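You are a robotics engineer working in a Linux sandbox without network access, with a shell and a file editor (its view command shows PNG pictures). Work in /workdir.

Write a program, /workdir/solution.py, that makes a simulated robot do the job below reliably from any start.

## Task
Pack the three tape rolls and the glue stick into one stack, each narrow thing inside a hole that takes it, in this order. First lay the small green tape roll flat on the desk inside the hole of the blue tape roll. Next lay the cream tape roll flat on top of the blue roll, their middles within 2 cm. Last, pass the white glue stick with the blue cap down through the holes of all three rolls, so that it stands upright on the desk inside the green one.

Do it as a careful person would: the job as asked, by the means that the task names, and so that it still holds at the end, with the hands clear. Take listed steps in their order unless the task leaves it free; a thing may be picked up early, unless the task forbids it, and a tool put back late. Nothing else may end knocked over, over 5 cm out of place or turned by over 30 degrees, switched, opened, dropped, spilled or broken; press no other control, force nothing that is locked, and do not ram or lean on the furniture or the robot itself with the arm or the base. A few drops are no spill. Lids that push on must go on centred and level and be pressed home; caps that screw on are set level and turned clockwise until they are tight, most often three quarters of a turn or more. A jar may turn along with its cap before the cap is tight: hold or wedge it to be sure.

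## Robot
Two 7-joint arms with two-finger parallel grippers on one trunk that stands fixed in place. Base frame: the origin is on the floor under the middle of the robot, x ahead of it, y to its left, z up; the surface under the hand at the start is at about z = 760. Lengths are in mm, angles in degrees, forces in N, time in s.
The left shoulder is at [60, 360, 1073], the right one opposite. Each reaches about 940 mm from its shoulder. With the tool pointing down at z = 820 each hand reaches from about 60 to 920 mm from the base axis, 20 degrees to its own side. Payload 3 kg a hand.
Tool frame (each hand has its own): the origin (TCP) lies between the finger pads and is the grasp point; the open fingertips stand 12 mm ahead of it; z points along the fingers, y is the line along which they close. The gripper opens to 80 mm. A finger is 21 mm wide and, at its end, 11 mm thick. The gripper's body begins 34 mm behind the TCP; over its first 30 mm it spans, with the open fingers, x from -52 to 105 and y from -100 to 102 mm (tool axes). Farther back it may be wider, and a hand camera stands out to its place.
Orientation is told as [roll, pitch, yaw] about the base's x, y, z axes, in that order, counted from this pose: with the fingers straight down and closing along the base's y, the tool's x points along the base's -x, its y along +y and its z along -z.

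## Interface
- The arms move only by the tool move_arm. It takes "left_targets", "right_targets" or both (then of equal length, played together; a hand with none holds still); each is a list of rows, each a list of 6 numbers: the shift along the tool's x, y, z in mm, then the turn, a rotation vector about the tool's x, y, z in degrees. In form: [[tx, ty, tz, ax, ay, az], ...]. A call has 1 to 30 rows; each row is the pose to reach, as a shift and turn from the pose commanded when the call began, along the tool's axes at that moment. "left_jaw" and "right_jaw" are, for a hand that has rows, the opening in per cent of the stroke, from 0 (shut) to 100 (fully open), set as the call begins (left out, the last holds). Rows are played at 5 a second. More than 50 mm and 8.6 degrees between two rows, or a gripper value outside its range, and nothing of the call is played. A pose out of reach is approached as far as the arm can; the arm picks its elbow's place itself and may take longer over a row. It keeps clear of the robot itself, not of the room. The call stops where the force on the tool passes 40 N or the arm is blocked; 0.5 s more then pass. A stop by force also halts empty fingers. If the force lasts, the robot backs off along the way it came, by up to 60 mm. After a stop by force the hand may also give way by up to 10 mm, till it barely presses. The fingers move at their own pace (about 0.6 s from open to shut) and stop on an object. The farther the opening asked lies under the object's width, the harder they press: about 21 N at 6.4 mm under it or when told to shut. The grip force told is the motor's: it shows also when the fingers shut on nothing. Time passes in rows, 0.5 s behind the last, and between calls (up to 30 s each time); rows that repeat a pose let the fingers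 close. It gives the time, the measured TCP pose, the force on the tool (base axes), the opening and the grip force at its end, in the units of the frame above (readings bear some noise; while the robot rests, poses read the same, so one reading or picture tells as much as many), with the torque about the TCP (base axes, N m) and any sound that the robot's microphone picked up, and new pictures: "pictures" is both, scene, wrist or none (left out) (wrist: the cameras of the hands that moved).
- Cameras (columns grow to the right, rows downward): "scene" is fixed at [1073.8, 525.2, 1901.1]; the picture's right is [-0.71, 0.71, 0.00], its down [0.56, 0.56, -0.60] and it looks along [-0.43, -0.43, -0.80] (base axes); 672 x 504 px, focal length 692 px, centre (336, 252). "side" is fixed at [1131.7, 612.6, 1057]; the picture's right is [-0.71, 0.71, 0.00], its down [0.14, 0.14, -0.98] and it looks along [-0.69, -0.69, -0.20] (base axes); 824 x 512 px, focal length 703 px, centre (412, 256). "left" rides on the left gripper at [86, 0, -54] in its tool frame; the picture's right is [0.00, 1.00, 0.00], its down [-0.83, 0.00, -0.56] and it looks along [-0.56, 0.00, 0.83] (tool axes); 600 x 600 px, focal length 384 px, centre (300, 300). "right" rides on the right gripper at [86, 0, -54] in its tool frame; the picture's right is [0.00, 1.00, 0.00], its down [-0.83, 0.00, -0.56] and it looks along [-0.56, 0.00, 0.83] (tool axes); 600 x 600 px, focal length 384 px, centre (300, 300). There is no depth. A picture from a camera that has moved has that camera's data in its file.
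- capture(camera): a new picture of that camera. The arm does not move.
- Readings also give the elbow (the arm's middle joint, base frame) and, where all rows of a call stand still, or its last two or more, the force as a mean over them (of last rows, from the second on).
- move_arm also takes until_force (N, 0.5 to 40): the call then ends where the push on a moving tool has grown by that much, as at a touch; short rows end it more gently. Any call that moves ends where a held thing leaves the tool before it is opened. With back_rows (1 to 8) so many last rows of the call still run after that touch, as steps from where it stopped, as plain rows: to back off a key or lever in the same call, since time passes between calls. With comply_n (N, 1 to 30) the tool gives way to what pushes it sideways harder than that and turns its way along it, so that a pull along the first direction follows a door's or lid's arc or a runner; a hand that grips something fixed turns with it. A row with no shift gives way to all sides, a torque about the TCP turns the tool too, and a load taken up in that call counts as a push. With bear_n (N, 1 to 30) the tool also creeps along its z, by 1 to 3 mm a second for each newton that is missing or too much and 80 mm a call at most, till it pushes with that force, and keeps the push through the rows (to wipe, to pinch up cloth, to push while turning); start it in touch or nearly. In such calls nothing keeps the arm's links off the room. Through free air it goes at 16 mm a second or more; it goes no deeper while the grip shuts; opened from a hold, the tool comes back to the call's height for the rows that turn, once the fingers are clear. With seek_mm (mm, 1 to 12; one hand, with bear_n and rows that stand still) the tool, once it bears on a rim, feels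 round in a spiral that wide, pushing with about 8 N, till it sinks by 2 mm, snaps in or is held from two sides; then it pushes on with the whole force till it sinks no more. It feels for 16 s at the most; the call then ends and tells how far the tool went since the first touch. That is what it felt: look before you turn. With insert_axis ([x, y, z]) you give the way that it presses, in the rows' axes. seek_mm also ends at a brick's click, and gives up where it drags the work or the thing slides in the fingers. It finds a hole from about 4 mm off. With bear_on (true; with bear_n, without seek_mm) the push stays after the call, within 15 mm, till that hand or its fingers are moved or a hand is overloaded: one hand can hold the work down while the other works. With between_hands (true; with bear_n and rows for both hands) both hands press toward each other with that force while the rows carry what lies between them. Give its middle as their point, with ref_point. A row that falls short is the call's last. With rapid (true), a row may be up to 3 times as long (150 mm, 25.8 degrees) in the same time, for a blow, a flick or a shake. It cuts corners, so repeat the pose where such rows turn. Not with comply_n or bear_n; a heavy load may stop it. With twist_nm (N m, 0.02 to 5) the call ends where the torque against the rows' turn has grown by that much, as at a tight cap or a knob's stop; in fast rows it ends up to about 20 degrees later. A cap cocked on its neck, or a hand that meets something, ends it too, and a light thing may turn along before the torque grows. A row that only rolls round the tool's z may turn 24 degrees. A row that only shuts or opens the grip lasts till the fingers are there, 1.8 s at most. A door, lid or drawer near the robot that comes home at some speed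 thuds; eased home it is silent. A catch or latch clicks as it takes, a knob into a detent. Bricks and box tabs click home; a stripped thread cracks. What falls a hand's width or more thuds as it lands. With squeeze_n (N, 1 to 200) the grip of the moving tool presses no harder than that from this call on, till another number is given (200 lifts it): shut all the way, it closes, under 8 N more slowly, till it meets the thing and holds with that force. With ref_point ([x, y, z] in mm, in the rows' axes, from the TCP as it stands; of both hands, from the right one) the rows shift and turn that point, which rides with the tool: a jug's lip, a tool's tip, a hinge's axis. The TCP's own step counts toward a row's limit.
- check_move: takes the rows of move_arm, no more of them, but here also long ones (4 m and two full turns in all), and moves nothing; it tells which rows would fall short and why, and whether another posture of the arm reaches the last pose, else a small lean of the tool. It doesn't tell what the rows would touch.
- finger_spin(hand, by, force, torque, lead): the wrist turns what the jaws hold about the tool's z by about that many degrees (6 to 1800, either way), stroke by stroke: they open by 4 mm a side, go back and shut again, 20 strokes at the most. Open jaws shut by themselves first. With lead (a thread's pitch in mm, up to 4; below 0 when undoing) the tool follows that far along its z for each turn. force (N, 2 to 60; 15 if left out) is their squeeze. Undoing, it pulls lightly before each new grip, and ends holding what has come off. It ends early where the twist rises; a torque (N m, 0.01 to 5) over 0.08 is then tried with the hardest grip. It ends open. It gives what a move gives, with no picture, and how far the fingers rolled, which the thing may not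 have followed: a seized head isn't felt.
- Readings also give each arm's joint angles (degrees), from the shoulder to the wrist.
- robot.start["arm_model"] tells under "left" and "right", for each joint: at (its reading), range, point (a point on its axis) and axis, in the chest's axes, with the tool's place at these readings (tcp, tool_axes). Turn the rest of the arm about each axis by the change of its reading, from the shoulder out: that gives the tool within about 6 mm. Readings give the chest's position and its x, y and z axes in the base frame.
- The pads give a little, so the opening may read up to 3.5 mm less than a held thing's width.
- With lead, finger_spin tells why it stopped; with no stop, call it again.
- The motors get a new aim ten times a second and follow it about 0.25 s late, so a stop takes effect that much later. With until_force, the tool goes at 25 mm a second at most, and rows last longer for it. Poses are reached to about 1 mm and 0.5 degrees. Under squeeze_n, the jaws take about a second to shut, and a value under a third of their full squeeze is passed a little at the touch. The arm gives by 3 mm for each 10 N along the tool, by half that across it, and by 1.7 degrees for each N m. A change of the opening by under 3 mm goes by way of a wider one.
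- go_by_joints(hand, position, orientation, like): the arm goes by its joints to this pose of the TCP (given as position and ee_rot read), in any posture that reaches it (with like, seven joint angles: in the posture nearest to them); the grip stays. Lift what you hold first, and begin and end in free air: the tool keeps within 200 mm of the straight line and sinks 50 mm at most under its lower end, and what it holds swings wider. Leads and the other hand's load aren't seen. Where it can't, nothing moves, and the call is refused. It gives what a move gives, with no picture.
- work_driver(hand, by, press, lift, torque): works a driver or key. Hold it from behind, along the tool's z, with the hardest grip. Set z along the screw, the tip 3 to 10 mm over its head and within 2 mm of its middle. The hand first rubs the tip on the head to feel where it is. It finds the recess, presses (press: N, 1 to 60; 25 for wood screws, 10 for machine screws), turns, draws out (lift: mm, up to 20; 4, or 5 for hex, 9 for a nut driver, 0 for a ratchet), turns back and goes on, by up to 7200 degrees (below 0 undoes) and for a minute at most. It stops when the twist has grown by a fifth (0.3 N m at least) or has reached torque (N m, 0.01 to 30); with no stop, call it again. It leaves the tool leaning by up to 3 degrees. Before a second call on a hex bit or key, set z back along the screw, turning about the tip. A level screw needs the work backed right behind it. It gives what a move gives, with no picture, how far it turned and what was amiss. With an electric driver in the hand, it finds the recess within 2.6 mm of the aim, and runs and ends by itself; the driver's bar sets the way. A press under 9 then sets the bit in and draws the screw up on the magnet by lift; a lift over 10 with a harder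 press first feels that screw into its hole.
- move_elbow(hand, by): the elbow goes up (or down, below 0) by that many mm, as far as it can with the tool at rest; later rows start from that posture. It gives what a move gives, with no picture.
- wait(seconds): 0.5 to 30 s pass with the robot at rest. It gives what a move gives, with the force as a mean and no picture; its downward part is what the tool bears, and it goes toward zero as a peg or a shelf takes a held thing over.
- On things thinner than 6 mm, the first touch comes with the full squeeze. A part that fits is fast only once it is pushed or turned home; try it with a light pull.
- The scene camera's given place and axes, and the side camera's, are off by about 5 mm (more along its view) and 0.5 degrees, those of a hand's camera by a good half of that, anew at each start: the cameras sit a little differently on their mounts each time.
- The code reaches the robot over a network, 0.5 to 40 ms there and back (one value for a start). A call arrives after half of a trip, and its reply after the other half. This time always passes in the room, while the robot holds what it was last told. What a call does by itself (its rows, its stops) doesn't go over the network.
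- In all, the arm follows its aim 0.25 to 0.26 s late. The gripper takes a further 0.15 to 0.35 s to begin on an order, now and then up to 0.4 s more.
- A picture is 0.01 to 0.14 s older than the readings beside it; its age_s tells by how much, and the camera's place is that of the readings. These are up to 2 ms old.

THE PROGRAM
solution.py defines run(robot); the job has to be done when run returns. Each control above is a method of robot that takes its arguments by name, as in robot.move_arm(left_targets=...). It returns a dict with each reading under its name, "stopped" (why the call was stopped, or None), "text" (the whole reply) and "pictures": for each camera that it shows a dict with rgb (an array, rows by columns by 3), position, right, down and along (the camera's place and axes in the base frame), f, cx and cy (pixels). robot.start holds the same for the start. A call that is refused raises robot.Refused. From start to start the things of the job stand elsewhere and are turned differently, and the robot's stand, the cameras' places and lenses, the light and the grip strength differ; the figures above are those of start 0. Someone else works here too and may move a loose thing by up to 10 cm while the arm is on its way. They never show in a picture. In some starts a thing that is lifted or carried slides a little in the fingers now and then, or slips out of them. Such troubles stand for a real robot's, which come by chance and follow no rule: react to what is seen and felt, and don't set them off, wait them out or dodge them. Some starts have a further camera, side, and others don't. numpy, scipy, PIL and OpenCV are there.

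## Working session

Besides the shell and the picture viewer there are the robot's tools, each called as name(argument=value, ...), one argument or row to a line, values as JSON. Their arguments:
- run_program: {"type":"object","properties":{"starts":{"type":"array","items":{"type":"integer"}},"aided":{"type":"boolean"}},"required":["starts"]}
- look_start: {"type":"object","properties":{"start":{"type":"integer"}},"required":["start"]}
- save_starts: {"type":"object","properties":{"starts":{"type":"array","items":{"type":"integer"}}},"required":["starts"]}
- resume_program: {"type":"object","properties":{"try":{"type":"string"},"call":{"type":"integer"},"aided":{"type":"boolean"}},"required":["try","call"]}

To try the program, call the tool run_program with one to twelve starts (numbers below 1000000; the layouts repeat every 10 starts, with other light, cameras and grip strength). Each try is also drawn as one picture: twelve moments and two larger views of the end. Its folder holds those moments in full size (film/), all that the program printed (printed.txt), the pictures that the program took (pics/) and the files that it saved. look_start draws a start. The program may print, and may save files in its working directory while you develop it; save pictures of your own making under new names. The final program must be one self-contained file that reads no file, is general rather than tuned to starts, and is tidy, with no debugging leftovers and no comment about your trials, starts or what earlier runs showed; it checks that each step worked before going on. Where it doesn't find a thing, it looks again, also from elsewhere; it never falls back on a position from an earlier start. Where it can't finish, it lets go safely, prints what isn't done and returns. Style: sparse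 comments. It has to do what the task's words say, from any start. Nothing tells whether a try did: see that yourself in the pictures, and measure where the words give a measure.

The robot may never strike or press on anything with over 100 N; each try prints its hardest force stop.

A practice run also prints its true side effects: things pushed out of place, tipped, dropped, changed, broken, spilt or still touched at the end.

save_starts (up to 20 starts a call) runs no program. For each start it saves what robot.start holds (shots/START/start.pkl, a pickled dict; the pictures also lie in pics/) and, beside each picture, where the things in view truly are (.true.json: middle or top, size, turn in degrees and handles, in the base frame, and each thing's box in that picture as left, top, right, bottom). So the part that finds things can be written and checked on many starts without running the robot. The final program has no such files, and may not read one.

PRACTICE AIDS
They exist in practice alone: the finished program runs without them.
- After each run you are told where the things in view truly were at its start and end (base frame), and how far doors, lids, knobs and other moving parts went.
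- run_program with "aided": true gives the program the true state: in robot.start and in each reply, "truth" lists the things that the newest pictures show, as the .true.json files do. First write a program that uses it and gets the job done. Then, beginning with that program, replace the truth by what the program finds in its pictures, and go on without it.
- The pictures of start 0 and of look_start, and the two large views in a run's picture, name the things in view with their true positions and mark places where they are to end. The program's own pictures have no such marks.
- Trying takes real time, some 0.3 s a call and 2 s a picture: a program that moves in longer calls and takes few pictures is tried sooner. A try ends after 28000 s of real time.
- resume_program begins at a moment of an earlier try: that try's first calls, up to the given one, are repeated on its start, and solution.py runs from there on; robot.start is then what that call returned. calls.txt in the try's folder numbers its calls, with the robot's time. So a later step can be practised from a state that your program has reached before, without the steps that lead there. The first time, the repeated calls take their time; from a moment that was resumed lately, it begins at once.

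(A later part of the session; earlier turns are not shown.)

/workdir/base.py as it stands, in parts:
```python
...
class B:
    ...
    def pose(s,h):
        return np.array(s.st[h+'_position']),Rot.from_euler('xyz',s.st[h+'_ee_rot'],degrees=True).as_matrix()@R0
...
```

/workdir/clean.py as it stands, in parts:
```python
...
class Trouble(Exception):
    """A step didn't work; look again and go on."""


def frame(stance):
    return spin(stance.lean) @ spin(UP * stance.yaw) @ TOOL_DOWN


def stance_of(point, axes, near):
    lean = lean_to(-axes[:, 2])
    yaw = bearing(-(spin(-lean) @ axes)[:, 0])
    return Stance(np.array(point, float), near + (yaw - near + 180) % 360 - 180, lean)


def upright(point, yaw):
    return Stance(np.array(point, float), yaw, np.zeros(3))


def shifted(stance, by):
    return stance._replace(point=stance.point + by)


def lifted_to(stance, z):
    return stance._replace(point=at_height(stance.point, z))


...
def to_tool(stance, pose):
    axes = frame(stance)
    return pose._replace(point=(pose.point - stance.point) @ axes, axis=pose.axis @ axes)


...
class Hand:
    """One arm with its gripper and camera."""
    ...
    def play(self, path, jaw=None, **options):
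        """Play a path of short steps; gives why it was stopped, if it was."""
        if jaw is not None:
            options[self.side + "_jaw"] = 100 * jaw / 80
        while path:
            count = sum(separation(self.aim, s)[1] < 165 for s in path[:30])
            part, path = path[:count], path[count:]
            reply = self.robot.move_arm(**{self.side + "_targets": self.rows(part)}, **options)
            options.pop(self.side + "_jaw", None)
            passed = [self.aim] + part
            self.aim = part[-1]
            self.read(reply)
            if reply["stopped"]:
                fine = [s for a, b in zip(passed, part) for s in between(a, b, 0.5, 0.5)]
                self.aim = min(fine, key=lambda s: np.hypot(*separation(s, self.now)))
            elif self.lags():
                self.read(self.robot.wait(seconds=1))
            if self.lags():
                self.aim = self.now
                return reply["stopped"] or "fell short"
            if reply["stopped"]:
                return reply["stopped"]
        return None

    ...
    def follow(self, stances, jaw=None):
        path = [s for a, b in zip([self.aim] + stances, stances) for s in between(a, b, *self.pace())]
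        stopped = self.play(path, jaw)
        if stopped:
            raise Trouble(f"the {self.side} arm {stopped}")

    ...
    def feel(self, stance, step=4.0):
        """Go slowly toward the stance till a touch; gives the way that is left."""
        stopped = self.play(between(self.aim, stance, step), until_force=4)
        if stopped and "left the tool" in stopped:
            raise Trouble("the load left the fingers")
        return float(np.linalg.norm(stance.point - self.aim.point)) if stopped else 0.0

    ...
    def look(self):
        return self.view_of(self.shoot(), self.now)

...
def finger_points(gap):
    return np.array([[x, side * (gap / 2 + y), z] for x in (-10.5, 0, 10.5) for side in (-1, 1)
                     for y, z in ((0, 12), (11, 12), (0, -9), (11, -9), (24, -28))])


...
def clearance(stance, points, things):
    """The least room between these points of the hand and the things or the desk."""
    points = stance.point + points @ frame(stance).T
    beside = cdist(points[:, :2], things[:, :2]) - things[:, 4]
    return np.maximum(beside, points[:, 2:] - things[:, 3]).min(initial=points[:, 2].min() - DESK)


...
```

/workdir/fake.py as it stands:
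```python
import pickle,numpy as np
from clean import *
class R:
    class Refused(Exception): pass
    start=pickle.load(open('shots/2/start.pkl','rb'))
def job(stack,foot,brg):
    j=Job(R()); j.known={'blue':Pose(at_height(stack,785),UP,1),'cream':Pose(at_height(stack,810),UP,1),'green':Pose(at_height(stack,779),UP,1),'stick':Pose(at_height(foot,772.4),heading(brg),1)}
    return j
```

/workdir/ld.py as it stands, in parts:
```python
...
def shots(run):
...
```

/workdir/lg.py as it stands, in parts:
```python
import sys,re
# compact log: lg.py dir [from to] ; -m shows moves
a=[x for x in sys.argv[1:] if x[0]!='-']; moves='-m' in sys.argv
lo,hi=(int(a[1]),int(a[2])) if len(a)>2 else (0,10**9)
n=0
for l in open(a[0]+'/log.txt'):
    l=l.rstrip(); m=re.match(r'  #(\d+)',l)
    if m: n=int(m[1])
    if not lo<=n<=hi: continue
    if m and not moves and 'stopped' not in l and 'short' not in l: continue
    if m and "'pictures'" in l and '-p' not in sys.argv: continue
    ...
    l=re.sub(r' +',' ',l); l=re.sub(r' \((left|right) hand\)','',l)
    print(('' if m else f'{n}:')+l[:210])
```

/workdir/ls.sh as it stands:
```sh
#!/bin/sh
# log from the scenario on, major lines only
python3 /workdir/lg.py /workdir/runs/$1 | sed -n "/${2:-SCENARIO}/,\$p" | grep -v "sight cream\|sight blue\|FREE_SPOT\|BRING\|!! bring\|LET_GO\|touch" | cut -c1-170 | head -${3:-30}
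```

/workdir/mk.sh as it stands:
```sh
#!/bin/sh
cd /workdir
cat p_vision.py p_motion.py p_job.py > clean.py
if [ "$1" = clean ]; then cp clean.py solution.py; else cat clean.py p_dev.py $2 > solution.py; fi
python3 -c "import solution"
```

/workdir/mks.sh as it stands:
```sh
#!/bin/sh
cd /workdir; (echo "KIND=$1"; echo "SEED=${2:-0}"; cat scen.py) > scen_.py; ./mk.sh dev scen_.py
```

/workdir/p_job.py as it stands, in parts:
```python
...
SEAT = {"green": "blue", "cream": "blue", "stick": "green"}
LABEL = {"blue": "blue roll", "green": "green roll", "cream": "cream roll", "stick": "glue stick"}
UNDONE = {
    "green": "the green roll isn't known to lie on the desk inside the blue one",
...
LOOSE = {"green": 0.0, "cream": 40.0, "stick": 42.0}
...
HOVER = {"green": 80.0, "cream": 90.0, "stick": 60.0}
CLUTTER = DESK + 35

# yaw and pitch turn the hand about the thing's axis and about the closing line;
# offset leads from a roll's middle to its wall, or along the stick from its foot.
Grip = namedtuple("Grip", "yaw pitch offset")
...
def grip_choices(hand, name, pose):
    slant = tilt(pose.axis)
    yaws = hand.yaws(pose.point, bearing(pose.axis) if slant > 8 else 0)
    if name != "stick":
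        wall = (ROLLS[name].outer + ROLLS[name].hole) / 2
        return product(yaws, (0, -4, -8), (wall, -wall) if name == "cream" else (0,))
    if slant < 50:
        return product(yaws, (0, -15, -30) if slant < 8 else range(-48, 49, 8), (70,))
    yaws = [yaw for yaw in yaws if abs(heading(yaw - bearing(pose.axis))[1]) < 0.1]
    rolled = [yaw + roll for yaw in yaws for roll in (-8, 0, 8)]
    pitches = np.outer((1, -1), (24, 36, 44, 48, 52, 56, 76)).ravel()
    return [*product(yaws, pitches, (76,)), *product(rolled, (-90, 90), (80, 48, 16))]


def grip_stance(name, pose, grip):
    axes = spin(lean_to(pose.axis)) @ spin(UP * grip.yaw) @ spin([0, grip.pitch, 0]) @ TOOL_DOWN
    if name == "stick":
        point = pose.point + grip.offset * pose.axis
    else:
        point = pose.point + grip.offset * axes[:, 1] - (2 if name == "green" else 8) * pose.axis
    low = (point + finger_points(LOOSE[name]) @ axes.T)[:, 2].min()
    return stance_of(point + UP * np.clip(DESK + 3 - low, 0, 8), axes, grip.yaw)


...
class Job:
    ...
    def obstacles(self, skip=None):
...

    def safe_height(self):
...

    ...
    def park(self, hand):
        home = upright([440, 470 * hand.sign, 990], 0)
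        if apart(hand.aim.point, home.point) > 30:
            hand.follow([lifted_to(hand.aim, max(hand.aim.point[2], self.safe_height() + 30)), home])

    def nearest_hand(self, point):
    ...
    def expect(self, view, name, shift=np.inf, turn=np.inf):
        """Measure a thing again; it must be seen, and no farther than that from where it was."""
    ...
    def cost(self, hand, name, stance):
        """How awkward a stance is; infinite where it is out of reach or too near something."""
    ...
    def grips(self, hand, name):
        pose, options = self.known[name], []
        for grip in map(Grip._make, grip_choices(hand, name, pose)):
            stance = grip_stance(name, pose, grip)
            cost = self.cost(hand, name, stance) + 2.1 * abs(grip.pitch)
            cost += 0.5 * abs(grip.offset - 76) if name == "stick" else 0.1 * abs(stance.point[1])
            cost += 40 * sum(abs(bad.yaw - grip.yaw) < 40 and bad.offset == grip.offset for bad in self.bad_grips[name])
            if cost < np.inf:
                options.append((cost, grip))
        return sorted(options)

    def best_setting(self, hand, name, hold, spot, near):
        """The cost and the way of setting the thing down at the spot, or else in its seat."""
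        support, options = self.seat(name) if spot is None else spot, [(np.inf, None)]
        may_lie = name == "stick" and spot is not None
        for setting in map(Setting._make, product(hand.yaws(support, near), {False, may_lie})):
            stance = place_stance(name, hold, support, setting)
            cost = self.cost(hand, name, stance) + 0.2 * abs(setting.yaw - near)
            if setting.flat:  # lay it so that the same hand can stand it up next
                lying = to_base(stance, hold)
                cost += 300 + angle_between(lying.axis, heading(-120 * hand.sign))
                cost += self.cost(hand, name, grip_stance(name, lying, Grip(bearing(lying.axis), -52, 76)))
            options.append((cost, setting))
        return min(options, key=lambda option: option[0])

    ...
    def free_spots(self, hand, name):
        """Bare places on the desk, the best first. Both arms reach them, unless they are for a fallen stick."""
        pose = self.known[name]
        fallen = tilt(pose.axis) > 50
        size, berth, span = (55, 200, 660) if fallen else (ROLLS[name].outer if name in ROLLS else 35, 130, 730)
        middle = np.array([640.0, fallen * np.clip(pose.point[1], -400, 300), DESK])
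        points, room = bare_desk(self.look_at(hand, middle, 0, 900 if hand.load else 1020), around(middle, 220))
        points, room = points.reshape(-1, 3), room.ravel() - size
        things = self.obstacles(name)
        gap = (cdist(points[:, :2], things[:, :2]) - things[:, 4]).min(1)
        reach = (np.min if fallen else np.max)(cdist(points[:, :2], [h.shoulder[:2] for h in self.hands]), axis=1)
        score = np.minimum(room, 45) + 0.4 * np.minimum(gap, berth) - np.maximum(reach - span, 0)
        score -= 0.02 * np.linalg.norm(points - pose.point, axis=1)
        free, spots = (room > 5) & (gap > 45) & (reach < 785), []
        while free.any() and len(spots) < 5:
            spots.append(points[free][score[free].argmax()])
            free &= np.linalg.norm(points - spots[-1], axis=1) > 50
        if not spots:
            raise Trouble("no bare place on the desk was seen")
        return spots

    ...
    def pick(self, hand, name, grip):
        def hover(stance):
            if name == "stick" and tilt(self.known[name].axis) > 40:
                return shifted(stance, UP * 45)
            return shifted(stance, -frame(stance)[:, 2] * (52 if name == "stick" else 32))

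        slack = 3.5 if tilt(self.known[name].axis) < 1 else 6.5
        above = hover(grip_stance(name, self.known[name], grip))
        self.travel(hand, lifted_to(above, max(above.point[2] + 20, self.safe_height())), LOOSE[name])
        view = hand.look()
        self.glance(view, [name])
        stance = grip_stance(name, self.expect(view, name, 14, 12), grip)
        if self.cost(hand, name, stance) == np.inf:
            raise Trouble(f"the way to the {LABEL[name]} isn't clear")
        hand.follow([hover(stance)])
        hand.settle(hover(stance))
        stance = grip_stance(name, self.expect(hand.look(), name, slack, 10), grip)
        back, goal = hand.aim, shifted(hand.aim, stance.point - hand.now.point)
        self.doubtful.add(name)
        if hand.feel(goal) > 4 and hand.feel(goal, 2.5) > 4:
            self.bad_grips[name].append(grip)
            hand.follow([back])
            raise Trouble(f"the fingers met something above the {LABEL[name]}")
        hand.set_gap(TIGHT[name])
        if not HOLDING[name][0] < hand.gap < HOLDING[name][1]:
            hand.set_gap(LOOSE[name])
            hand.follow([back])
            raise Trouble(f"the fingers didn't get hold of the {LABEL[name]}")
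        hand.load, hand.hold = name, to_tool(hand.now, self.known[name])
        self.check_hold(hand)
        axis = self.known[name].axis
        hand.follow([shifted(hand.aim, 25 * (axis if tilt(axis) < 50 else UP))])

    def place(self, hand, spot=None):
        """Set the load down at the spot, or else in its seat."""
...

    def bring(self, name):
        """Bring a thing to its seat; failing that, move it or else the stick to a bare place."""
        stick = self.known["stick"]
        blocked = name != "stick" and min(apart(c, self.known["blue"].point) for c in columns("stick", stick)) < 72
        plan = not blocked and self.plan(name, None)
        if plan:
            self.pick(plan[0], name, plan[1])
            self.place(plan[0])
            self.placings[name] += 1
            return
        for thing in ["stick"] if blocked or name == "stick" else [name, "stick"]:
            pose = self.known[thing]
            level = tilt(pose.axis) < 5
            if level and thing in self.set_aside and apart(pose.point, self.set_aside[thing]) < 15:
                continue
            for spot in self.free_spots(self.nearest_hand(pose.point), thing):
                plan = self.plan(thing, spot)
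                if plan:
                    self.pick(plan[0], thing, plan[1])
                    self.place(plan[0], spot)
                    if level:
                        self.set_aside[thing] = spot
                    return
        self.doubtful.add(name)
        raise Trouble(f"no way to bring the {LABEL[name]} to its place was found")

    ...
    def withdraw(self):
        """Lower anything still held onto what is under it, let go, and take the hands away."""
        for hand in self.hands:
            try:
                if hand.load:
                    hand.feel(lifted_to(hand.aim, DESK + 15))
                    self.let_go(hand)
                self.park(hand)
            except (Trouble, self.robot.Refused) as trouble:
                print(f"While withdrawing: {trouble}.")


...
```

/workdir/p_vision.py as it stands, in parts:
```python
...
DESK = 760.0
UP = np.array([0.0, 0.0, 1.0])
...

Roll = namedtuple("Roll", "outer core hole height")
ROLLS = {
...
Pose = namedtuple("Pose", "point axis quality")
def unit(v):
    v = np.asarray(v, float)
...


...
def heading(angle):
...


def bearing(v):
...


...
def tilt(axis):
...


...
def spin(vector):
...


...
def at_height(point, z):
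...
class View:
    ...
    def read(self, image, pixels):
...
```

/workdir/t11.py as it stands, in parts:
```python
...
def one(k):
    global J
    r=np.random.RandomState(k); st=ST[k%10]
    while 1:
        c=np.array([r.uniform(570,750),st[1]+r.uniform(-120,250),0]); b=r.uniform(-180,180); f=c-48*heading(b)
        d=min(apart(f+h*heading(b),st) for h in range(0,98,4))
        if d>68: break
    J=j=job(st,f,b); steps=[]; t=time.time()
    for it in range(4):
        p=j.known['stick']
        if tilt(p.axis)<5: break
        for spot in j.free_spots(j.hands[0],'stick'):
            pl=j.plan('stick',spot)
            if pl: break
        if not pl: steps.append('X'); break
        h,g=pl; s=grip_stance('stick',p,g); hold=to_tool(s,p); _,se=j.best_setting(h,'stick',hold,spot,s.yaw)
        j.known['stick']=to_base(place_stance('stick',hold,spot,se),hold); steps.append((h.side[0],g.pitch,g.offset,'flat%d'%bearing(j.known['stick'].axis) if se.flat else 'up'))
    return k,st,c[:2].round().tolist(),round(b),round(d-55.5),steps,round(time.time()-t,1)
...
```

```bash
cd /workdir && for s in 23 26; do echo == $s; ./ls.sh 012_start$s SCENARIO 9; done; echo == 22; ./ls.sh 012_start22 SCENARIO 42; echo == 21;  python3 lg.py runs/012_start21 -m | sed -n '/SCENARIO/,$p' | grep -v "sight cream\|sight blue\|BRING\|!! bring" | cut -c1-150 | head -50
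```

```text
== 23
86:SCENARIO stick [ 16. -25. 0.]
91:SEARCH stick
93: found stick [625.9 -190.3 789.7] tilt 66.3 brg 114 q 1.00 TRUE [607 -150 811] tilt 65 z [775 847]
95: spots -> [[672 -314.3207971054445] [711 -350.3207971054445] [633 -347.3207971054445] [687 -266.3207971054445] [627 -290.3207971054445]]
95:SEARCH stick
97: found stick [626.1 -190.2 789.6] tilt 65.8 brg 115 q 1.00 TRUE [607 -150 811] tilt 65 z [775 847]
99: spots -> [[669 -314.2426797582049] [708 -350.2426797582049] [633 -350.2426797582049] [687 -266.2426797582049] [624 -290.2426797582049]]
99:SEARCH stick
101: found stick [626.3 -190.5 789.9] tilt 66.0 brg 115 q 1.00 TRUE [607 -150 811] tilt 65 z [775 847]
== 26
86:SCENARIO stick [ 0. -32. 0.]
91:SEARCH stick
93: found stick [679.7 -151.6 771.1] tilt 44.5 brg 45 q 1.00 TRUE [705 -127 805] tilt 46 z [760 849]
95: spots -> [[594 17] [645 38] [603 68] [609 119] [651 89]]
95:SEARCH stick
97: found stick [679.3 -151.4 771] tilt 45.0 brg 45 q 0.98 TRUE [705 -127 805] tilt 46 z [760 849]
99: spots -> [[594 17] [645 38] [603 68] [609 119] [651 89]]
99:SEARCH stick
101: found stick [679.4 -151.3 771.2] tilt 44.9 brg 45 q 1.00 TRUE [705 -127 805] tilt 46 z [760 849]
== 22
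84:SCENARIO stick [-30. 8. 0.]
89:SEARCH stick
99: found stick [660.4 -188.3 772.4] tilt 90.0 brg 45 q 0.98 TRUE [695 -154 773] tilt 90 z [758 787]
101: spots -> [[678 -312.30326262653244] [633 -339.30326262653244] [633 -288.30326262653244] [708 -270.30326262653244] [603 -246.30326262653244]]
102:PICK right stick Grip(yaw=(52.65771966415299) pitch=-90 offset=16)
104: sight stick [659.9 -188.1 772.4] tilt 90.0 brg 44 q 0.98 TRUE [695 -154 773] tilt 90 z [758 787]
110: sight stick [659.4 -188.1 772.4] tilt 90.0 brg 44 q 0.97 TRUE [695 -154 773] tilt 90 z [758 787]
113:!! pick the fingers met something above the glue stick
114:SEARCH stick
116: found stick [660.4 -188.2 772.4] tilt 90.0 brg 45 q 0.98 TRUE [695 -154 773] tilt 90 z [758 787]
118: spots -> [[678 -312.1672299531016] [633 -339.1672299531016] [636 -282.1672299531016] [708 -270.1672299531016] [603 -243.16722995310158]]
119:PICK right stick Grip(yaw=(52.58667665263137) pitch=-90 offset=16)
121: sight stick [659.9 -188.2 772.4] tilt 90.0 brg 44 q 0.93 TRUE [695 -154 773] tilt 90 z [758 787]
124: sight stick [659.7 -188.1 772.4] tilt 90.0 brg 44 q 0.96 TRUE [695 -154 773] tilt 90 z [758 787]
127:!! pick the fingers met something above the glue stick
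128:SEARCH stick
130: found stick [660.1 -188.3 772.4] tilt 90.0 brg 44 q 0.98 TRUE [695 -154 773] tilt 90 z [758 787]
132: spots -> [[678 -312.3444693326022] [633 -339.3444693326022] [636 -282.3444693326022] [708 -270.3444693326022] [603 -243.34446933260222]]
133:PICK right stick Grip(yaw=(52.449822402600695) pitch=-90 offset=16)
135: sight stick [660 -187.9 772.4] tilt 90.0 brg 44 q 0.97 TRUE [695 -154 773] tilt 90 z [758 787]
138: sight stick [659.9 -188.3 772.4] tilt 90.0 brg 44 q 0.96 TRUE [695 -154 773] tilt 90 z [758 787]
141: hold stick [16.1 0.2 7.7] [-1. -0.012 -0.007] [659.3 -187.2 771.5] tilt 89.7 brg 43 q 0.73 TRUE [695 -153 772] tilt 90 z [758 787]
142:PLACE right [ 678. -312.3 760. ]
144: hold stick [15.1 0.1 8.2] [-1. -0.007 -0.01 ] [710.3 -344.7 832.4] tilt 89.7 brg 134 q 0.69 TRUE [677 -310 834] tilt 90 z [821 847]
147: hold stick [16.5 0.2 7.3] [-1. -0.008 -0.002] [711.5 -347.1 789] tilt 90.2 brg 134 q 0.66 TRUE [677 -311 790] tilt 90 z [777 803]
152: sight stick [712.2 -345.6 772.4] tilt 90.0 brg 134 q 0.97 TRUE [678 -309 773] tilt 90 z [759 786]
154: spots -> [[687 -454.62953109828686] [639 -439.62953109828686] [609 -397.62953109828686] [606 -478.62953109828686] [654 -493.62953109828686]]
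155:PICK right stick Grip(yaw=(133.65137488158317) pitch=(-48) offset=76)
157: sight stick [711.9 -345.5 772.4] tilt 90.0 brg 134 q 0.97 TRUE [678 -309 773] tilt 90 z [759 786]
159: sight stick [712.2 -345.3 772.4] tilt 90.0 brg 134 q 0.84 TRUE [678 -309 773] tilt 90 z [759 786]
162: hold stick [52.1 1.6 57.7] [-0.722 -0.021 -0.691] [712.5 -345.2 771.1] tilt 88.1 brg 132 q 0.92 TRUE [679 -309 772] tilt 90 z [758 787]
163:PLACE right [ 687. -454.6 760. ]
165: hold stick [52.5 1.3 57.5] [-0.732 -0.014 -0.681] [686.5 -453.5 821.5] tilt 0.8 brg 84 q 0.86 TRUE [686 -453 871] tilt 2 z [822 920]
168: hold stick [52.5 1.2 57.5] [-0.734 -0.014 -0.679] [686.4 -452.9 774.9] tilt 0.2 brg 93 q 0.86 TRUE [686 -453 824] tilt 1 z [776 873]
174: sight stick [685.5 -455.9 760] q 0.89 TRUE [685 -456 808] z [760 857]
175:PICK right stick Grip(yaw=(0) pitch=0 offset=70)
177: sight stick [685.3 -455.7 760] q 0.97 TRUE [685 -456 808] z [760 857]
181: sight stick [685 -455.7 760] q 0.98 TRUE [685 -456 808] z [760 857]
184: hold stick [ 0.1 0.3 70.6] [ 0.009 -0.004 -1. ] [685.4 -455.4 759.4] tilt 0.5 brg -126 q 0.83 TRUE [685 -456 809] z [760 857]
185:PLACE right None
187: hold stick [-0. 0.3 71. ] [ 0.005 -0.004 -1. ] [651.8 -82.3 835.4] tilt 0.2 brg -2 q 0.82 TRUE [652 -82 885] z [836 934]
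187: sight green [652.7 -84.5 779] q 0.97 TRUE [653 -84 769] z [760 779]
== 21
105:SCENARIO stick [22. 12. 0.]
 #106 t 158.4 right rows 14 [618.4 -71.1 911.2] [7.8 0.1 0.1] gap 24.2
 #107 t 159.2 right rows 1 [619.1 -71.1 885.6] [7.8 0 0.1] gap 24.2
 #108 t 161.1 right rows 3 [618.7 -70.9 884.9] [7.7 0.1 0.1] gap 69.9 {'right_jaw': 87.5}
 #109 t 162.0 right rows 2 [617 -68.8 935.4] [7.7 0.1 0.1] gap 69.9
110:SEARCH stick
 #111 t 165.1 right rows 7 [598.4 -79.2 960.5] [-0.1 -0.3 27.7] gap 69.9
 #113 t 169.6 right rows 11 [615.9 -89.2 991.1] [0 0 87.9] gap 69.9
 #115 t 175.5 right rows 19 [601.1 -58.8 989.6] [0 -0.1 -32.3] gap 69.9
 #118 t 180.9 right rows 9 [469.9 -352.8 980.5] [-0.2 -0.4 1.5] gap 69.9
119: found stick [646.4 -354.7 772.4] tilt 90.0 brg -177 q 0.87 TRUE [598 -357 773] tilt 90 z [759 787]
 #120 t 185.5 right rows 5 [622 -354.4 1018.9] [-0.4 -0.1 0.8] gap 69.9
121: spots -> [[663 -463.6775446407313] [615 -478.6775446407313] [705 -493.6775446407313] [690 -418.6775446407313] [666 -250.6775446407313]]
 #122 check every row is in reach
122:PICK right stick Grip(yaw=(182.5015331556155) pitch=(-48) offset=76)
 #123 t 194.3 right rows 25 [578.7 -358.2 915.8] [-17.5 32.2 151.8] gap 41.8 {'right_jaw': 52.5}
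 #124 t 195.7 right rows 4 [571.9 -360 900.7] [0.4 42 -177] gap 41.8
125: sight stick [647.3 -355 772.4] tilt 90.0 brg -178 q 0.99 TRUE [598 -357 773] tilt 90 z [759 787]
 #126 t 198.1 right rows 2 [573 -360.6 890.3] [0.2 42 -177.3] gap 41.8
126:!! pick the right arm fell short
 #128 t 200.3 right rows 1 [572.2 -360.4 897.7] [0.3 41.6 -177.3] gap 41.8
 #129 t 205.9 right rows 25 [614.3 -354.5 1002.9] [-2.3 -5.4 26.5] gap 41.8
 #130 t 207.3 right rows 4 [620.3 -353.5 1021.7] [-0.3 0.4 0.5] gap 41.8
131: spots -> [[663 -464.006993719144] [615 -479.006993719144] [705 -494.006993719144] [690 -419.006993719144] [666 -251.00699371914402]]
 #132 check every row is in reach
132:PICK right stick Grip(yaw=(181.70334189017876) pitch=(-48) offset=76)
 #133 t 214.9 right rows 25 [578.5 -355.5 916.9] [-17.3 31.6 151.1] gap 41.8 {'right_jaw': 52.5}
 #134 t 216.2 right rows 4 [571 -356.5 904.7] [0.1 41.5 -178.2] gap 41.8
135: sight stick [647.6 -354.9 772.4] tilt 90.0 brg -178 q 0.97 TRUE [598 -357 773] tilt 90 z [759 787]
 #136 t 218.4 right rows 2 [572.2 -356 885.8] [0.2 41.4 -178.1] gap 41.8
136:!! pick the right arm fell short
 #138 t 220.7 right rows 1 [571.4 -355.9 896] [0.2 41.4 -178.1] gap 41.8
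 #139 t 226.4 right rows 25 [612 -356.5 1000.3] [-2.1 -5.2 26.5] gap 41.8
 #140 t 227.7 right rows 4 [619.1 -357.3 1017.6] [0.2 0 0.3] gap 41.8
141: spots -> [[669 -460.9104869778564] [621 -475.9104869778564] [705 -496.9104869778564] [669 -253.9104869778564] [693 -415.9104869778564]]
 #142 check every row is in reach
142:PICK right stick Grip(yaw=(181.71117424263358) pitch=(-48) offset=76)
 #143 t 235.5 right rows 25 [577.5 -357.6 913.3] [-17.5 31.8 150.9] gap 41.8 {'right_jaw': 52.5}
 #144 t 236.9 right rows 4 [571.2 -357.8 899.1] [0 42 -178.2] gap 41.8
145: sight stick [647.4 -355 772.4] tilt 90.0 brg -178 q 0.94 TRUE [598 -357 773] tilt 90 z [759 787]
 #146 t 239.2 right rows 2 [572.2 -358 887.6] [-0.1 41.4 -178.3] gap 41.8
146:!! pick the right arm fell short
 #148 t 241.4 right rows 1 [571.2 -358.9 896.1] [-0.1 41.4 -178.4] gap 41.8
 #149 t 247.0 right rows 25 [612.7 -356.6 999.4] [-2.3 -5.3 26.1] gap 41.8
 #150 t 248.4 right rows 4 [618.2 -356.1 1017.5] [-0.2 0 0.3] gap 41.8
151: spots -> [[669 -463.96057722197656] [618 -469.96057722197656] [708 -496.96057722197656] [693 -418.96057722197656] [669 -253.96057722197656]]
 #152 check every row is in reach
152:PICK right stick Grip(yaw=(181.75681259855298) pitch=(-48) offset=76)
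 #153 t 255.9 right rows 25 [578.1 -355.6 913.3] [-17.3 31.8 151.1] gap 41.8 {'right_jaw': 52.5}
 #154 t 257.2 right rows 4 [569.3 -356.4 899.5] [0.1 41.8 -177.9] gap 41.8
```

```bash
cd /workdir && python3 - <<'E' 2>&1 | cut -c1-220
from ld import *
last=None
for n,s in shots('012_start22').items():
    t=[x for x in s['truth'] or [] if x['name']=='art brush']
    if t and t[0]['centre']!=last: print(n,t[0]['centre'],t[0]['yaw']); last=t[0]['centre']
print([n for n,s in shots('012_start22').items() if any(x['name']=='art brush' for x in s['truth'])])
E
python3 lg.py runs/012_start22 102 142 -m | grep -v "sight\|BRING\|!! bring\|spots" | cut -c1-140; sed -n '123,128p' runs/012_start21/calls.txt | cut -c1-250;  python3 lg.py runs/012_start21 196 220 -m | cut -c1-140 | tail -14
```

```text
3 [778.0, -170.0, 765.0] -88.0
89 [786.0, -170.0, 764.0] -86.0
[3, 4, 8, 10, 12, 14, 16, 19, 21, 23, 25, 28, 31, 34, 37, 40, 46, 49, 53, 56, 59, 62, 65, 71, 89, 91, 93, 95, 99, 101, 104, 110, 116, 118, 121, 124, 130, 132, 135, 138, 141, 144, 147, 152, 154, 157, 159, 162, 165, 168, 1
 #102 check every row is in reach
102:PICK right stick Grip(yaw=(52.65771966415299) pitch=-90 offset=16)
 #103 t 167.5 right rows 5 [670.2 -175.5 901.5] [7.8 0 44.9] gap 42.3 {'right_jaw': 52.5}
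 #105 t 170.1 right rows 2 [670.1 -175.6 824] [8.4 0 44.1] gap 42.3
 #106 t 170.8 right rows 1 [671.6 -177.6 823.8] [8.4 0 44.1] gap 42.3
 #107 t 171.6 right rows 1 [670.8 -176.6 825.7] [8.4 0 44.1] gap 42.3
 #108 t 172.3 right rows 1 [672.3 -177 824.5] [8.5 0 44.6] gap 42.3
 #109 t 173.0 right rows 1 [670.8 -176.3 824.6] [8.4 0 44.1] gap 42.3
 #111 t 176.2 right rows 12 [671.1 -176.7 799.8] [8.5 0 44.1] gap 42.3 uf stopped in row 9: touch
 #112 t 177.2 right rows 9 [670.7 -177.1 799.7] [8.5 0 44.1] gap 42.3 uf stopped in row 3: touch
 #113 t 177.9 right rows 1 [671.2 -176.4 825.9] [8.4 0 44.1] gap 42.2
113:!! pick the fingers met something above the glue stick
 #114 t 178.9 right rows 2 [670.5 -178.8 898.1] [8.4 0 44.1] gap 42.2
114:SEARCH stick
 #115 t 180.8 right rows 7 [638.9 -192.1 961.3] [-0.2 0.1 15.9] gap 42.2
116: found stick [660.4 -188.2 772.4] tilt 90.0 brg 45 q 0.98 TRUE [695 -154 773] tilt 90 z [758 787]
 #117 t 183.6 right rows 3 [619.2 -191.2 1019.6] [-0.2 0 16.5] gap 42.2
 #119 check every row is in reach
119:PICK right stick Grip(yaw=(52.58667665263137) pitch=-90 offset=16)
 #120 t 186.1 right rows 5 [670.2 -174.2 901.1] [8.1 0.2 44.5] gap 42.2 {'right_jaw': 52.5}
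 #122 t 189.1 right rows 2 [670.9 -175.9 826.8] [8.2 0 44.5] gap 42.2
 #123 t 189.8 right rows 1 [671.6 -176.6 823.8] [8.2 0 44.4] gap 42.2
 #125 t 192.8 right rows 12 [670.1 -176.8 799.9] [8.2 0 44.4] gap 42.2 uf stopped in row 8: touch
 #126 t 193.8 right rows 9 [671.3 -176.1 799.8] [8.2 0 44.4] gap 42.2 uf stopped in row 2: touch
 #127 t 194.5 right rows 1 [671 -176.7 821.8] [8.2 0 44.4] gap 42.2
127:!! pick the fingers met something above the glue stick
 #128 t 195.4 right rows 2 [669.6 -175.6 896.7] [8.2 0 44.4] gap 42.2
128:SEARCH stick
 #129 t 197.3 right rows 7 [640.7 -192.9 960] [-0.1 -0.1 15.9] gap 42.2
130: found stick [660.1 -188.3 772.4] tilt 90.0 brg 44 q 0.98 TRUE [695 -154 773] tilt 90 z [758 787]
 #131 t 200.1 right rows 3 [620 -193.1 1020.3] [-0.1 -0.1 16.5] gap 42.2
 #133 check every row is in reach
133:PICK right stick Grip(yaw=(52.449822402600695) pitch=-90 offset=16)
 #134 t 202.5 right rows 5 [670.6 -175.5 903.9] [8.1 0.1 44.5] gap 42.2 {'right_jaw': 52.5}
 #136 t 205.6 right rows 2 [671 -175.4 826] [8.1 0.1 44.3] gap 42.2
 #137 t 206.3 right rows 1 [671.3 -176.9 824.6] [8.6 0 44.3] gap 42.2
 #139 t 210.2 right rows 12 [671.8 -177 779.1] [8.6 0 44.3] gap 42.2 uf
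 #140 t 211.7 right rows 3 [671.8 -177 779.1] [8.6 0 44.3] gap 23.7 {'right_jaw': 0.0}
141: hold stick [16.1 0.2 7.7] [-1. -0.012 -0.007] [659.3 -187.2 771.5] tilt 89.7 brg 43 q 0.73 TRUE [695 -153 772] tilt 90 z [758 787]
 #142 t 213.7 right rows 1 [671.3 -177.2 802.7] [8.6 0.1 44.3] gap 23.6
142:PLACE right [ 678. -312.3 760. ]
123 194.3 s move_arm
124 195.7 s move_arm
125 196.4 s move_arm
126 198.1 s move_arm
127 199.6 s wait
128 200.3 s move_arm
198:BRING stick
 #199 t 347.9 right rows 25 [614.8 -358.1 1002.9] [-2.6 -5.5 26.3] gap 41.8
 #200 t 349.2 right rows 4 [621.1 -357.6 1020.4] [-0.1 0 0.2] gap 41.8
201: spots -> [[663 -464.2729085107618] [615 -479.2729085107618] [705 -494.2729085107618] [708 -359.2729085107618] [690 -419.2729085107618]]
 #202 check every row is in reach
202:PICK right stick Grip(yaw=(181.53278302248043) pitch=(-48) offset=76)
 #203 t 356.9 right rows 25 [579 -358.9 915.7] [-17.6 32.3 150.5] gap 41.8 {'right_jaw': 52.5}
 #204 t 358.2 right rows 4 [572.8 -359.5 901.3] [0.3 42.3 -178.4] gap 41.8
205: sight stick [647.4 -354.9 772.4] tilt 90.0 brg -178 q 0.97 TRUE [598 -357 773] tilt 90 z [759 787]
 #206 t 360.2 right rows 2 [573.7 -359.2 888.7] [0.2 41.8 -178.2] gap 41.8
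206:!! pick the right arm fell short
206:!! bring the right arm fell short
 #208 t 363.7 right rows 23 [544.5 -383 941.5] [-21.7 25.8 138.9] gap 41.8
208:cpu 40.242970259
```

```bash
cd /workdir && python3 - <<'E'
def rep(a,b,n=1):
    global s
    assert s.count(a)==n,(s.count(a),a)
    s=s.replace(a,b)
s=open('p_motion.py').read()
rep('''    """A step didn't work; look again and go on."""
''','''    """A step didn't work; look again and go on."""


class Blocked(Trouble):
    """The hand couldn't get where it was sent."""
''')
rep('''            self.read(reply)
            if reply["stopped"]:
                fine =''','''            self.read(reply)
            if "left the tool" in (reply["stopped"] or ""):
                self.aim = self.now
                raise Trouble(f"the {LABEL.get(self.load, 'load')} left the fingers")
            if reply["stopped"]:
                fine =''')
rep('''            raise Trouble(f"the {self.side} arm {stopped}")''','''            raise Blocked(f"the {self.side} arm {stopped}")''')
rep('''        if stopped and "left the tool" in stopped:
            raise Trouble("the load left the fingers")
''','')
rep("(0, -9), (11, -9), (24, -28)","(0, -9), (14, -9), (24, -28)")
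open('p_motion.py','w').write(s)

s=open('p_vision.py').read()
rep('''Roll = namedtuple(''','''LABEL = {"blue": "blue roll", "green": "green roll", "cream": "cream roll", "stick": "glue stick"}
Roll = namedtuple(''')
open('p_vision.py','w').write(s)

s=open('p_job.py').read()
rep('''LABEL = {"blue": "blue roll", "green": "green roll", "cream": "cream roll", "stick": "glue stick"}
''','')
rep('''    if slant < 50:
        return product(yaws, (0, -15, -30) if slant < 8 else range(-48, 49, 8), (70,))
''','''    if slant < 8:
        return product(yaws, (0, -15, -30), (70,))
    if slant < FALLEN:
        return product(yaws, range(-40, 41, 10), (72, 86))
''')
rep("product(yaws, pitches, (76,))","product(yaws, pitches, (76, 86))")
rep('''CLUTTER = DESK + 35
''','''CLUTTER = DESK + 35
FALLEN = 50.0  # a thing that is tilted more counts as lying
''')
rep("def grip_stance(name, pose, grip):","def grip_stance(name, pose, grip, things):")
rep('''    low = (point + finger_points(LOOSE[name]) @ axes.T)[:, 2].min()
    return stance_of(point + UP * np.clip(DESK + 3 - low, 0, 8), axes, grip.yaw)
''','''    stance = stance_of(point, axes, grip.yaw)
    return shifted(stance, UP * np.clip(3 - clearance(stance, finger_points(LOOSE[name]), things), 0, 8))
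''')
rep('''        pose, options = self.known[name], []
        for grip in map(Grip._make, grip_choices(hand, name, pose)):
            stance = grip_stance(name, pose, grip)
''','''        pose, things, options = self.known[name], self.obstacles(name), []
        for grip in map(Grip._make, grip_choices(hand, name, pose)):
            stance = grip_stance(name, pose, grip, things)
''')
rep('''            cost += 40 * sum(abs(bad.yaw - grip.yaw) < 40 and bad.offset == grip.offset for bad in self.bad_grips[name])
''','''            cost += 250 * sum(abs(bad.yaw - grip.yaw) < 40 and abs(bad.pitch - grip.pitch) < 20
                              and abs(bad.offset - grip.offset) < 20 for bad in self.bad_grips[name])
''')
rep('''                cost += self.cost(hand, name, grip_stance(name, lying, Grip(bearing(lying.axis), -52, 76)))
''','''                grip = Grip(bearing(lying.axis), -52, 76)
                cost += self.cost(hand, name, grip_stance(name, lying, grip, self.obstacles(name)))
''')
rep('''                stance = grip_stance(name, pose, grip)
                hold =''','''                stance = grip_stance(name, pose, grip, self.obstacles(name))
                hold =''')
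rep("fallen = tilt(pose.axis) > 50","fallen = tilt(pose.axis) > FALLEN")
rep('''        def hover(stance):
            if name == "stick" and tilt(self.known[name].axis) > 40:
                return shifted(stance, UP * 45)
            return shifted(stance, -frame(stance)[:, 2] * (52 if name == "stick" else 32))

        slack = 3.5 if tilt(self.known[name].axis) < 1 else 6.5
        above = hover(grip_stance(name, self.known[name], grip))
''','''        def hold_of(pose):
            return grip_stance(name, pose, grip, self.obstacles(name))

        def hover(stance):
            if slant > FALLEN:
                return shifted(stance, UP * 45)
            return shifted(stance, -frame(stance)[:, 2] * (52 if name == "stick" else 32))

        slant = tilt(self.known[name].axis)
        above = hover(hold_of(self.known[name]))
''')
rep("stance = grip_stance(name, self.expect(view, name, 14, 12), grip)","stance = hold_of(self.expect(view, name, 14, 12))")
rep("stance = grip_stance(name, self.expect(hand.look(), name, slack, 10), grip)","stance = hold_of(self.expect(hand.look(), name, 3.5 if slant < 1 else 6.5, 10))")
rep('''            raise Trouble(f"the way to the {LABEL[name]} isn't clear")''','''            raise Blocked(f"the way to the {LABEL[name]} isn't clear")''')
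rep('''            self.bad_grips[name].append(grip)
            hand.follow([back])
            raise Trouble(f"the fingers met''','''            hand.follow([back])
            raise Blocked(f"the fingers met''')
rep("hand.follow([shifted(hand.aim, 25 * (axis if tilt(axis) < 50 else UP))])","hand.follow([shifted(hand.aim, 25 * unit(UP + 2 * axis[2] * axis))])")
rep('''            hand.follow([lifted_to(hand.aim, max(hand.aim.point[2], self.safe_height() + 30)), home])
''','''            high = at_height(hand.aim.point, max(hand.aim.point[2], self.safe_height() + 30))
            hand.follow([upright(high, hand.aim.yaw), home])
''')
rep('''    def bring(self, name):''','''    def shift(self, name, spot):
        """Carry a thing to the spot, or else to its seat; tells whether there was a way."""
        plan = self.plan(name, spot)
        if not plan:
            return False
        hand, grip = plan
        try:
            self.pick(hand, name, grip)
            self.place(hand, spot)
        except Blocked:
            self.bad_grips[name].append(grip)
            raise
        self.bad_grips[name].clear()
        return True

    def bring(self, name):''')
rep('''        plan = not blocked and self.plan(name, None)
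        if plan:
            self.pick(plan[0], name, plan[1])
            self.place(plan[0])
            self.placings[name] += 1
''','''        if not blocked and self.shift(name, None):
            self.placings[name] += 1
''')
rep('''                plan = self.plan(thing, spot)
                if plan:
                    self.pick(plan[0], thing, plan[1])
                    self.place(plan[0], spot)
                    if level:''','''                if self.shift(thing, spot):
                    if level:''')
rep('''        blocked = name != "stick" and''','''        in_the_way = name != "stick" and''')
rep("if not blocked and","if not in_the_way and")
rep('["stick"] if blocked or','["stick"] if in_the_way or')
rep("except (Trouble, self.robot.Refused) as trouble:","except (Trouble, ValueError, self.robot.Refused) as trouble:")
open('p_job.py','w').write(s)
E
sed -i "s/s=grip_stance('stick',p,g)/s=grip_stance('stick',p,g,j.obstacles('stick'))/" t11.py
./mk.sh dev; cat > t13.py <<'E'
from fake import *
import clean as C
Job.make_way=lambda *a:None; Hand.can_follow=lambda *a:True
for st,f,t,b in [((614,-160),(625.9,-190.3,789.7),66.3,114),((689,-143),(679.7,-151.6,771.1),44.5,45)]:
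  for rot in range(0,360,45):
    j=job(st,(0,0),0); c=at_height(st,0); Rz=spin(UP*rot)
    j.known['stick']=Pose(c+Rz@(np.array(f)-c),Rz@(np.cos(np.radians(t))*UP+np.sin(np.radians(t))*heading(b)),1)
    sp=np.array([650,st[1]-170,760.]); pl=j.plan('stick',sp); d=j.plan('stick',None)
    def sh(pl,sp):
        if not pl: return None
        h,g=pl; s=grip_stance('stick',j.known['stick'],g,j.obstacles('stick')); return h.side,np.round(g).tolist(),round(np.linalg.norm(s.lean)),np.round(j.best_setting(h,'stick',to_tool(s,j.known['stick']),sp,s.yaw)[1]).tolist()
    print(t,(b+rot)%360,sh(pl,sp),sh(d,None))
E
python3 t13.py
```

```text
66.3 114 ('right', [-66.0, 24.0, 86.0], 42, [-66.0, 0.0]) None
66.3 159 ('right', [-21.0, 24.0, 86.0], 42, [-21.0, 0.0]) None
66.3 204 ('right', [24.0, 24.0, 86.0], 42, [24.0, 0.0]) None
66.3 249 ('right', [69.0, 24.0, 86.0], 42, [69.0, 0.0]) None
66.3 294 ('right', [-66.0, -24.0, 76.0], 42, [-36.0, 0.0]) None
66.3 339 ('right', [-21.0, -24.0, 76.0], 42, [-21.0, 0.0]) None
66.3 24 ('right', [24.0, -24.0, 76.0], 42, [24.0, 0.0]) None
66.3 69 ('right', [69.0, -24.0, 76.0], 42, [69.0, 0.0]) None
44.5 45 ('right', [15.0, -20.0, 86.0], 29, [19.0, 0.0]) None
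44.5 90 ('right', [0.0, 0.0, 86.0], 44, [0.0, 0.0]) ('right', [0.0, 0.0, 86.0], 44, [0.0, 0.0])
44.5 135 ('right', [45.0, 0.0, 86.0], 44, [45.0, 0.0]) ('right', [-15.0, 0.0, 86.0], 44, [-15.0, 0.0])
44.5 180 ('right', [0.0, 0.0, 86.0], 44, [0.0, 0.0]) ('right', [0.0, 0.0, 86.0], 44, [0.0, 0.0])
44.5 225 ('right', [-45.0, 0.0, 86.0], 45, [-45.0, 0.0]) ('right', [15.0, 0.0, 86.0], 44, [15.0, 0.0])
44.5 270 ('right', [-0.0, 0.0, 86.0], 44, [0.0, 0.0]) ('right', [-0.0, 0.0, 86.0], 44, [0.0, 0.0])
44.5 315 ('right', [-15.0, 0.0, 86.0], 44, [-15.0, 0.0]) ('right', [-15.0, 0.0, 86.0], 44, [-15.0, 0.0])
44.5 0 ('right', [-0.0, -20.0, 72.0], 25, [-0.0, 0.0]) None
```

```bash
cd /workdir && grep -h "left the tool" runs/*/log.txt | grep "^  #" | sed 's/stopped in/|/' | cut -c1-130; ./mks.sh "dict(stick=(20,34,55,8))" 2
```

```text
  #88 t 121.6 right rows 17 [587.5, 43.0, 881.6] [0.2, 0.0, -0.3] gap 0.1  | row 9 (right hand): the held thing left the tool; the
  #164 t 233.3 right rows 15 [634.9, -44.5, 1009.0] [-0.2, -0.4, 26.9] gap 0.0  | row 15 (right hand): the held thing left the too
  #213 t 297.6 right rows 22 [624.4, -4.9, 1012.7] [4.1, -1.3, 37.5] gap 0.0  | row 22 (right hand): the held thing left the tool;
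  #529 t 746.1 right rows 1 [623.2, -8.7, 1018.4] [-0.2, 0.3, 29.9] gap 0.0 {'pictures': 'wrist'} | row 1 (right hand): the held t
  #54 t 89.9 right rows 15 [701.2, -337.7, 844.0] [0.0, 0.1, 0.1] gap 0.0  | row 9 (right hand): the held thing left the tool; the
  #60 t 92.5 right rows 14 [617.4, -379.8, 821.8] [0.0, -0.3, -0.3] gap 0.1  | row 3 (right hand): the held thing left the tool; t
  #143 t 219.8 left rows 14 [608.5, -10.4, 877.8] [0.3, 0.2, -0.1] gap 0.0  | row 7 (left hand): the held thing left the tool; the
  #112 t 172.8 left rows 9 [714.0, -22.4, 908.3] [0.1, -0.1, 0.0] gap 0.2  | row 9 (left hand): the held thing left the tool; the 
  #128 t 201.6 left rows 27 [615.8, 30.1, 841.1] [21.4, 27.9, -129.2] gap 0.0  | row 8 (left hand): the held thing left the tool; 
  #145 t 230.1 left rows 29 [615.5, 8.1, 837.0] [10.0, 38.0, -142.1] gap 0.0  | row 7 (left hand): the held thing left the tool; t
  #65 t 103.1 right rows 16 [611.8, -191.7, 851.4] [0.0, -0.1, 0.2] gap 0.1  | row 10 (right hand): the held thing left the tool; 
  #77 t 120.3 left rows 21 [631.0, 191.5, 874.4] [1.8, -0.8, 0.1] gap 0.1  | row 7 (left hand): the held thing left the tool; the 
```

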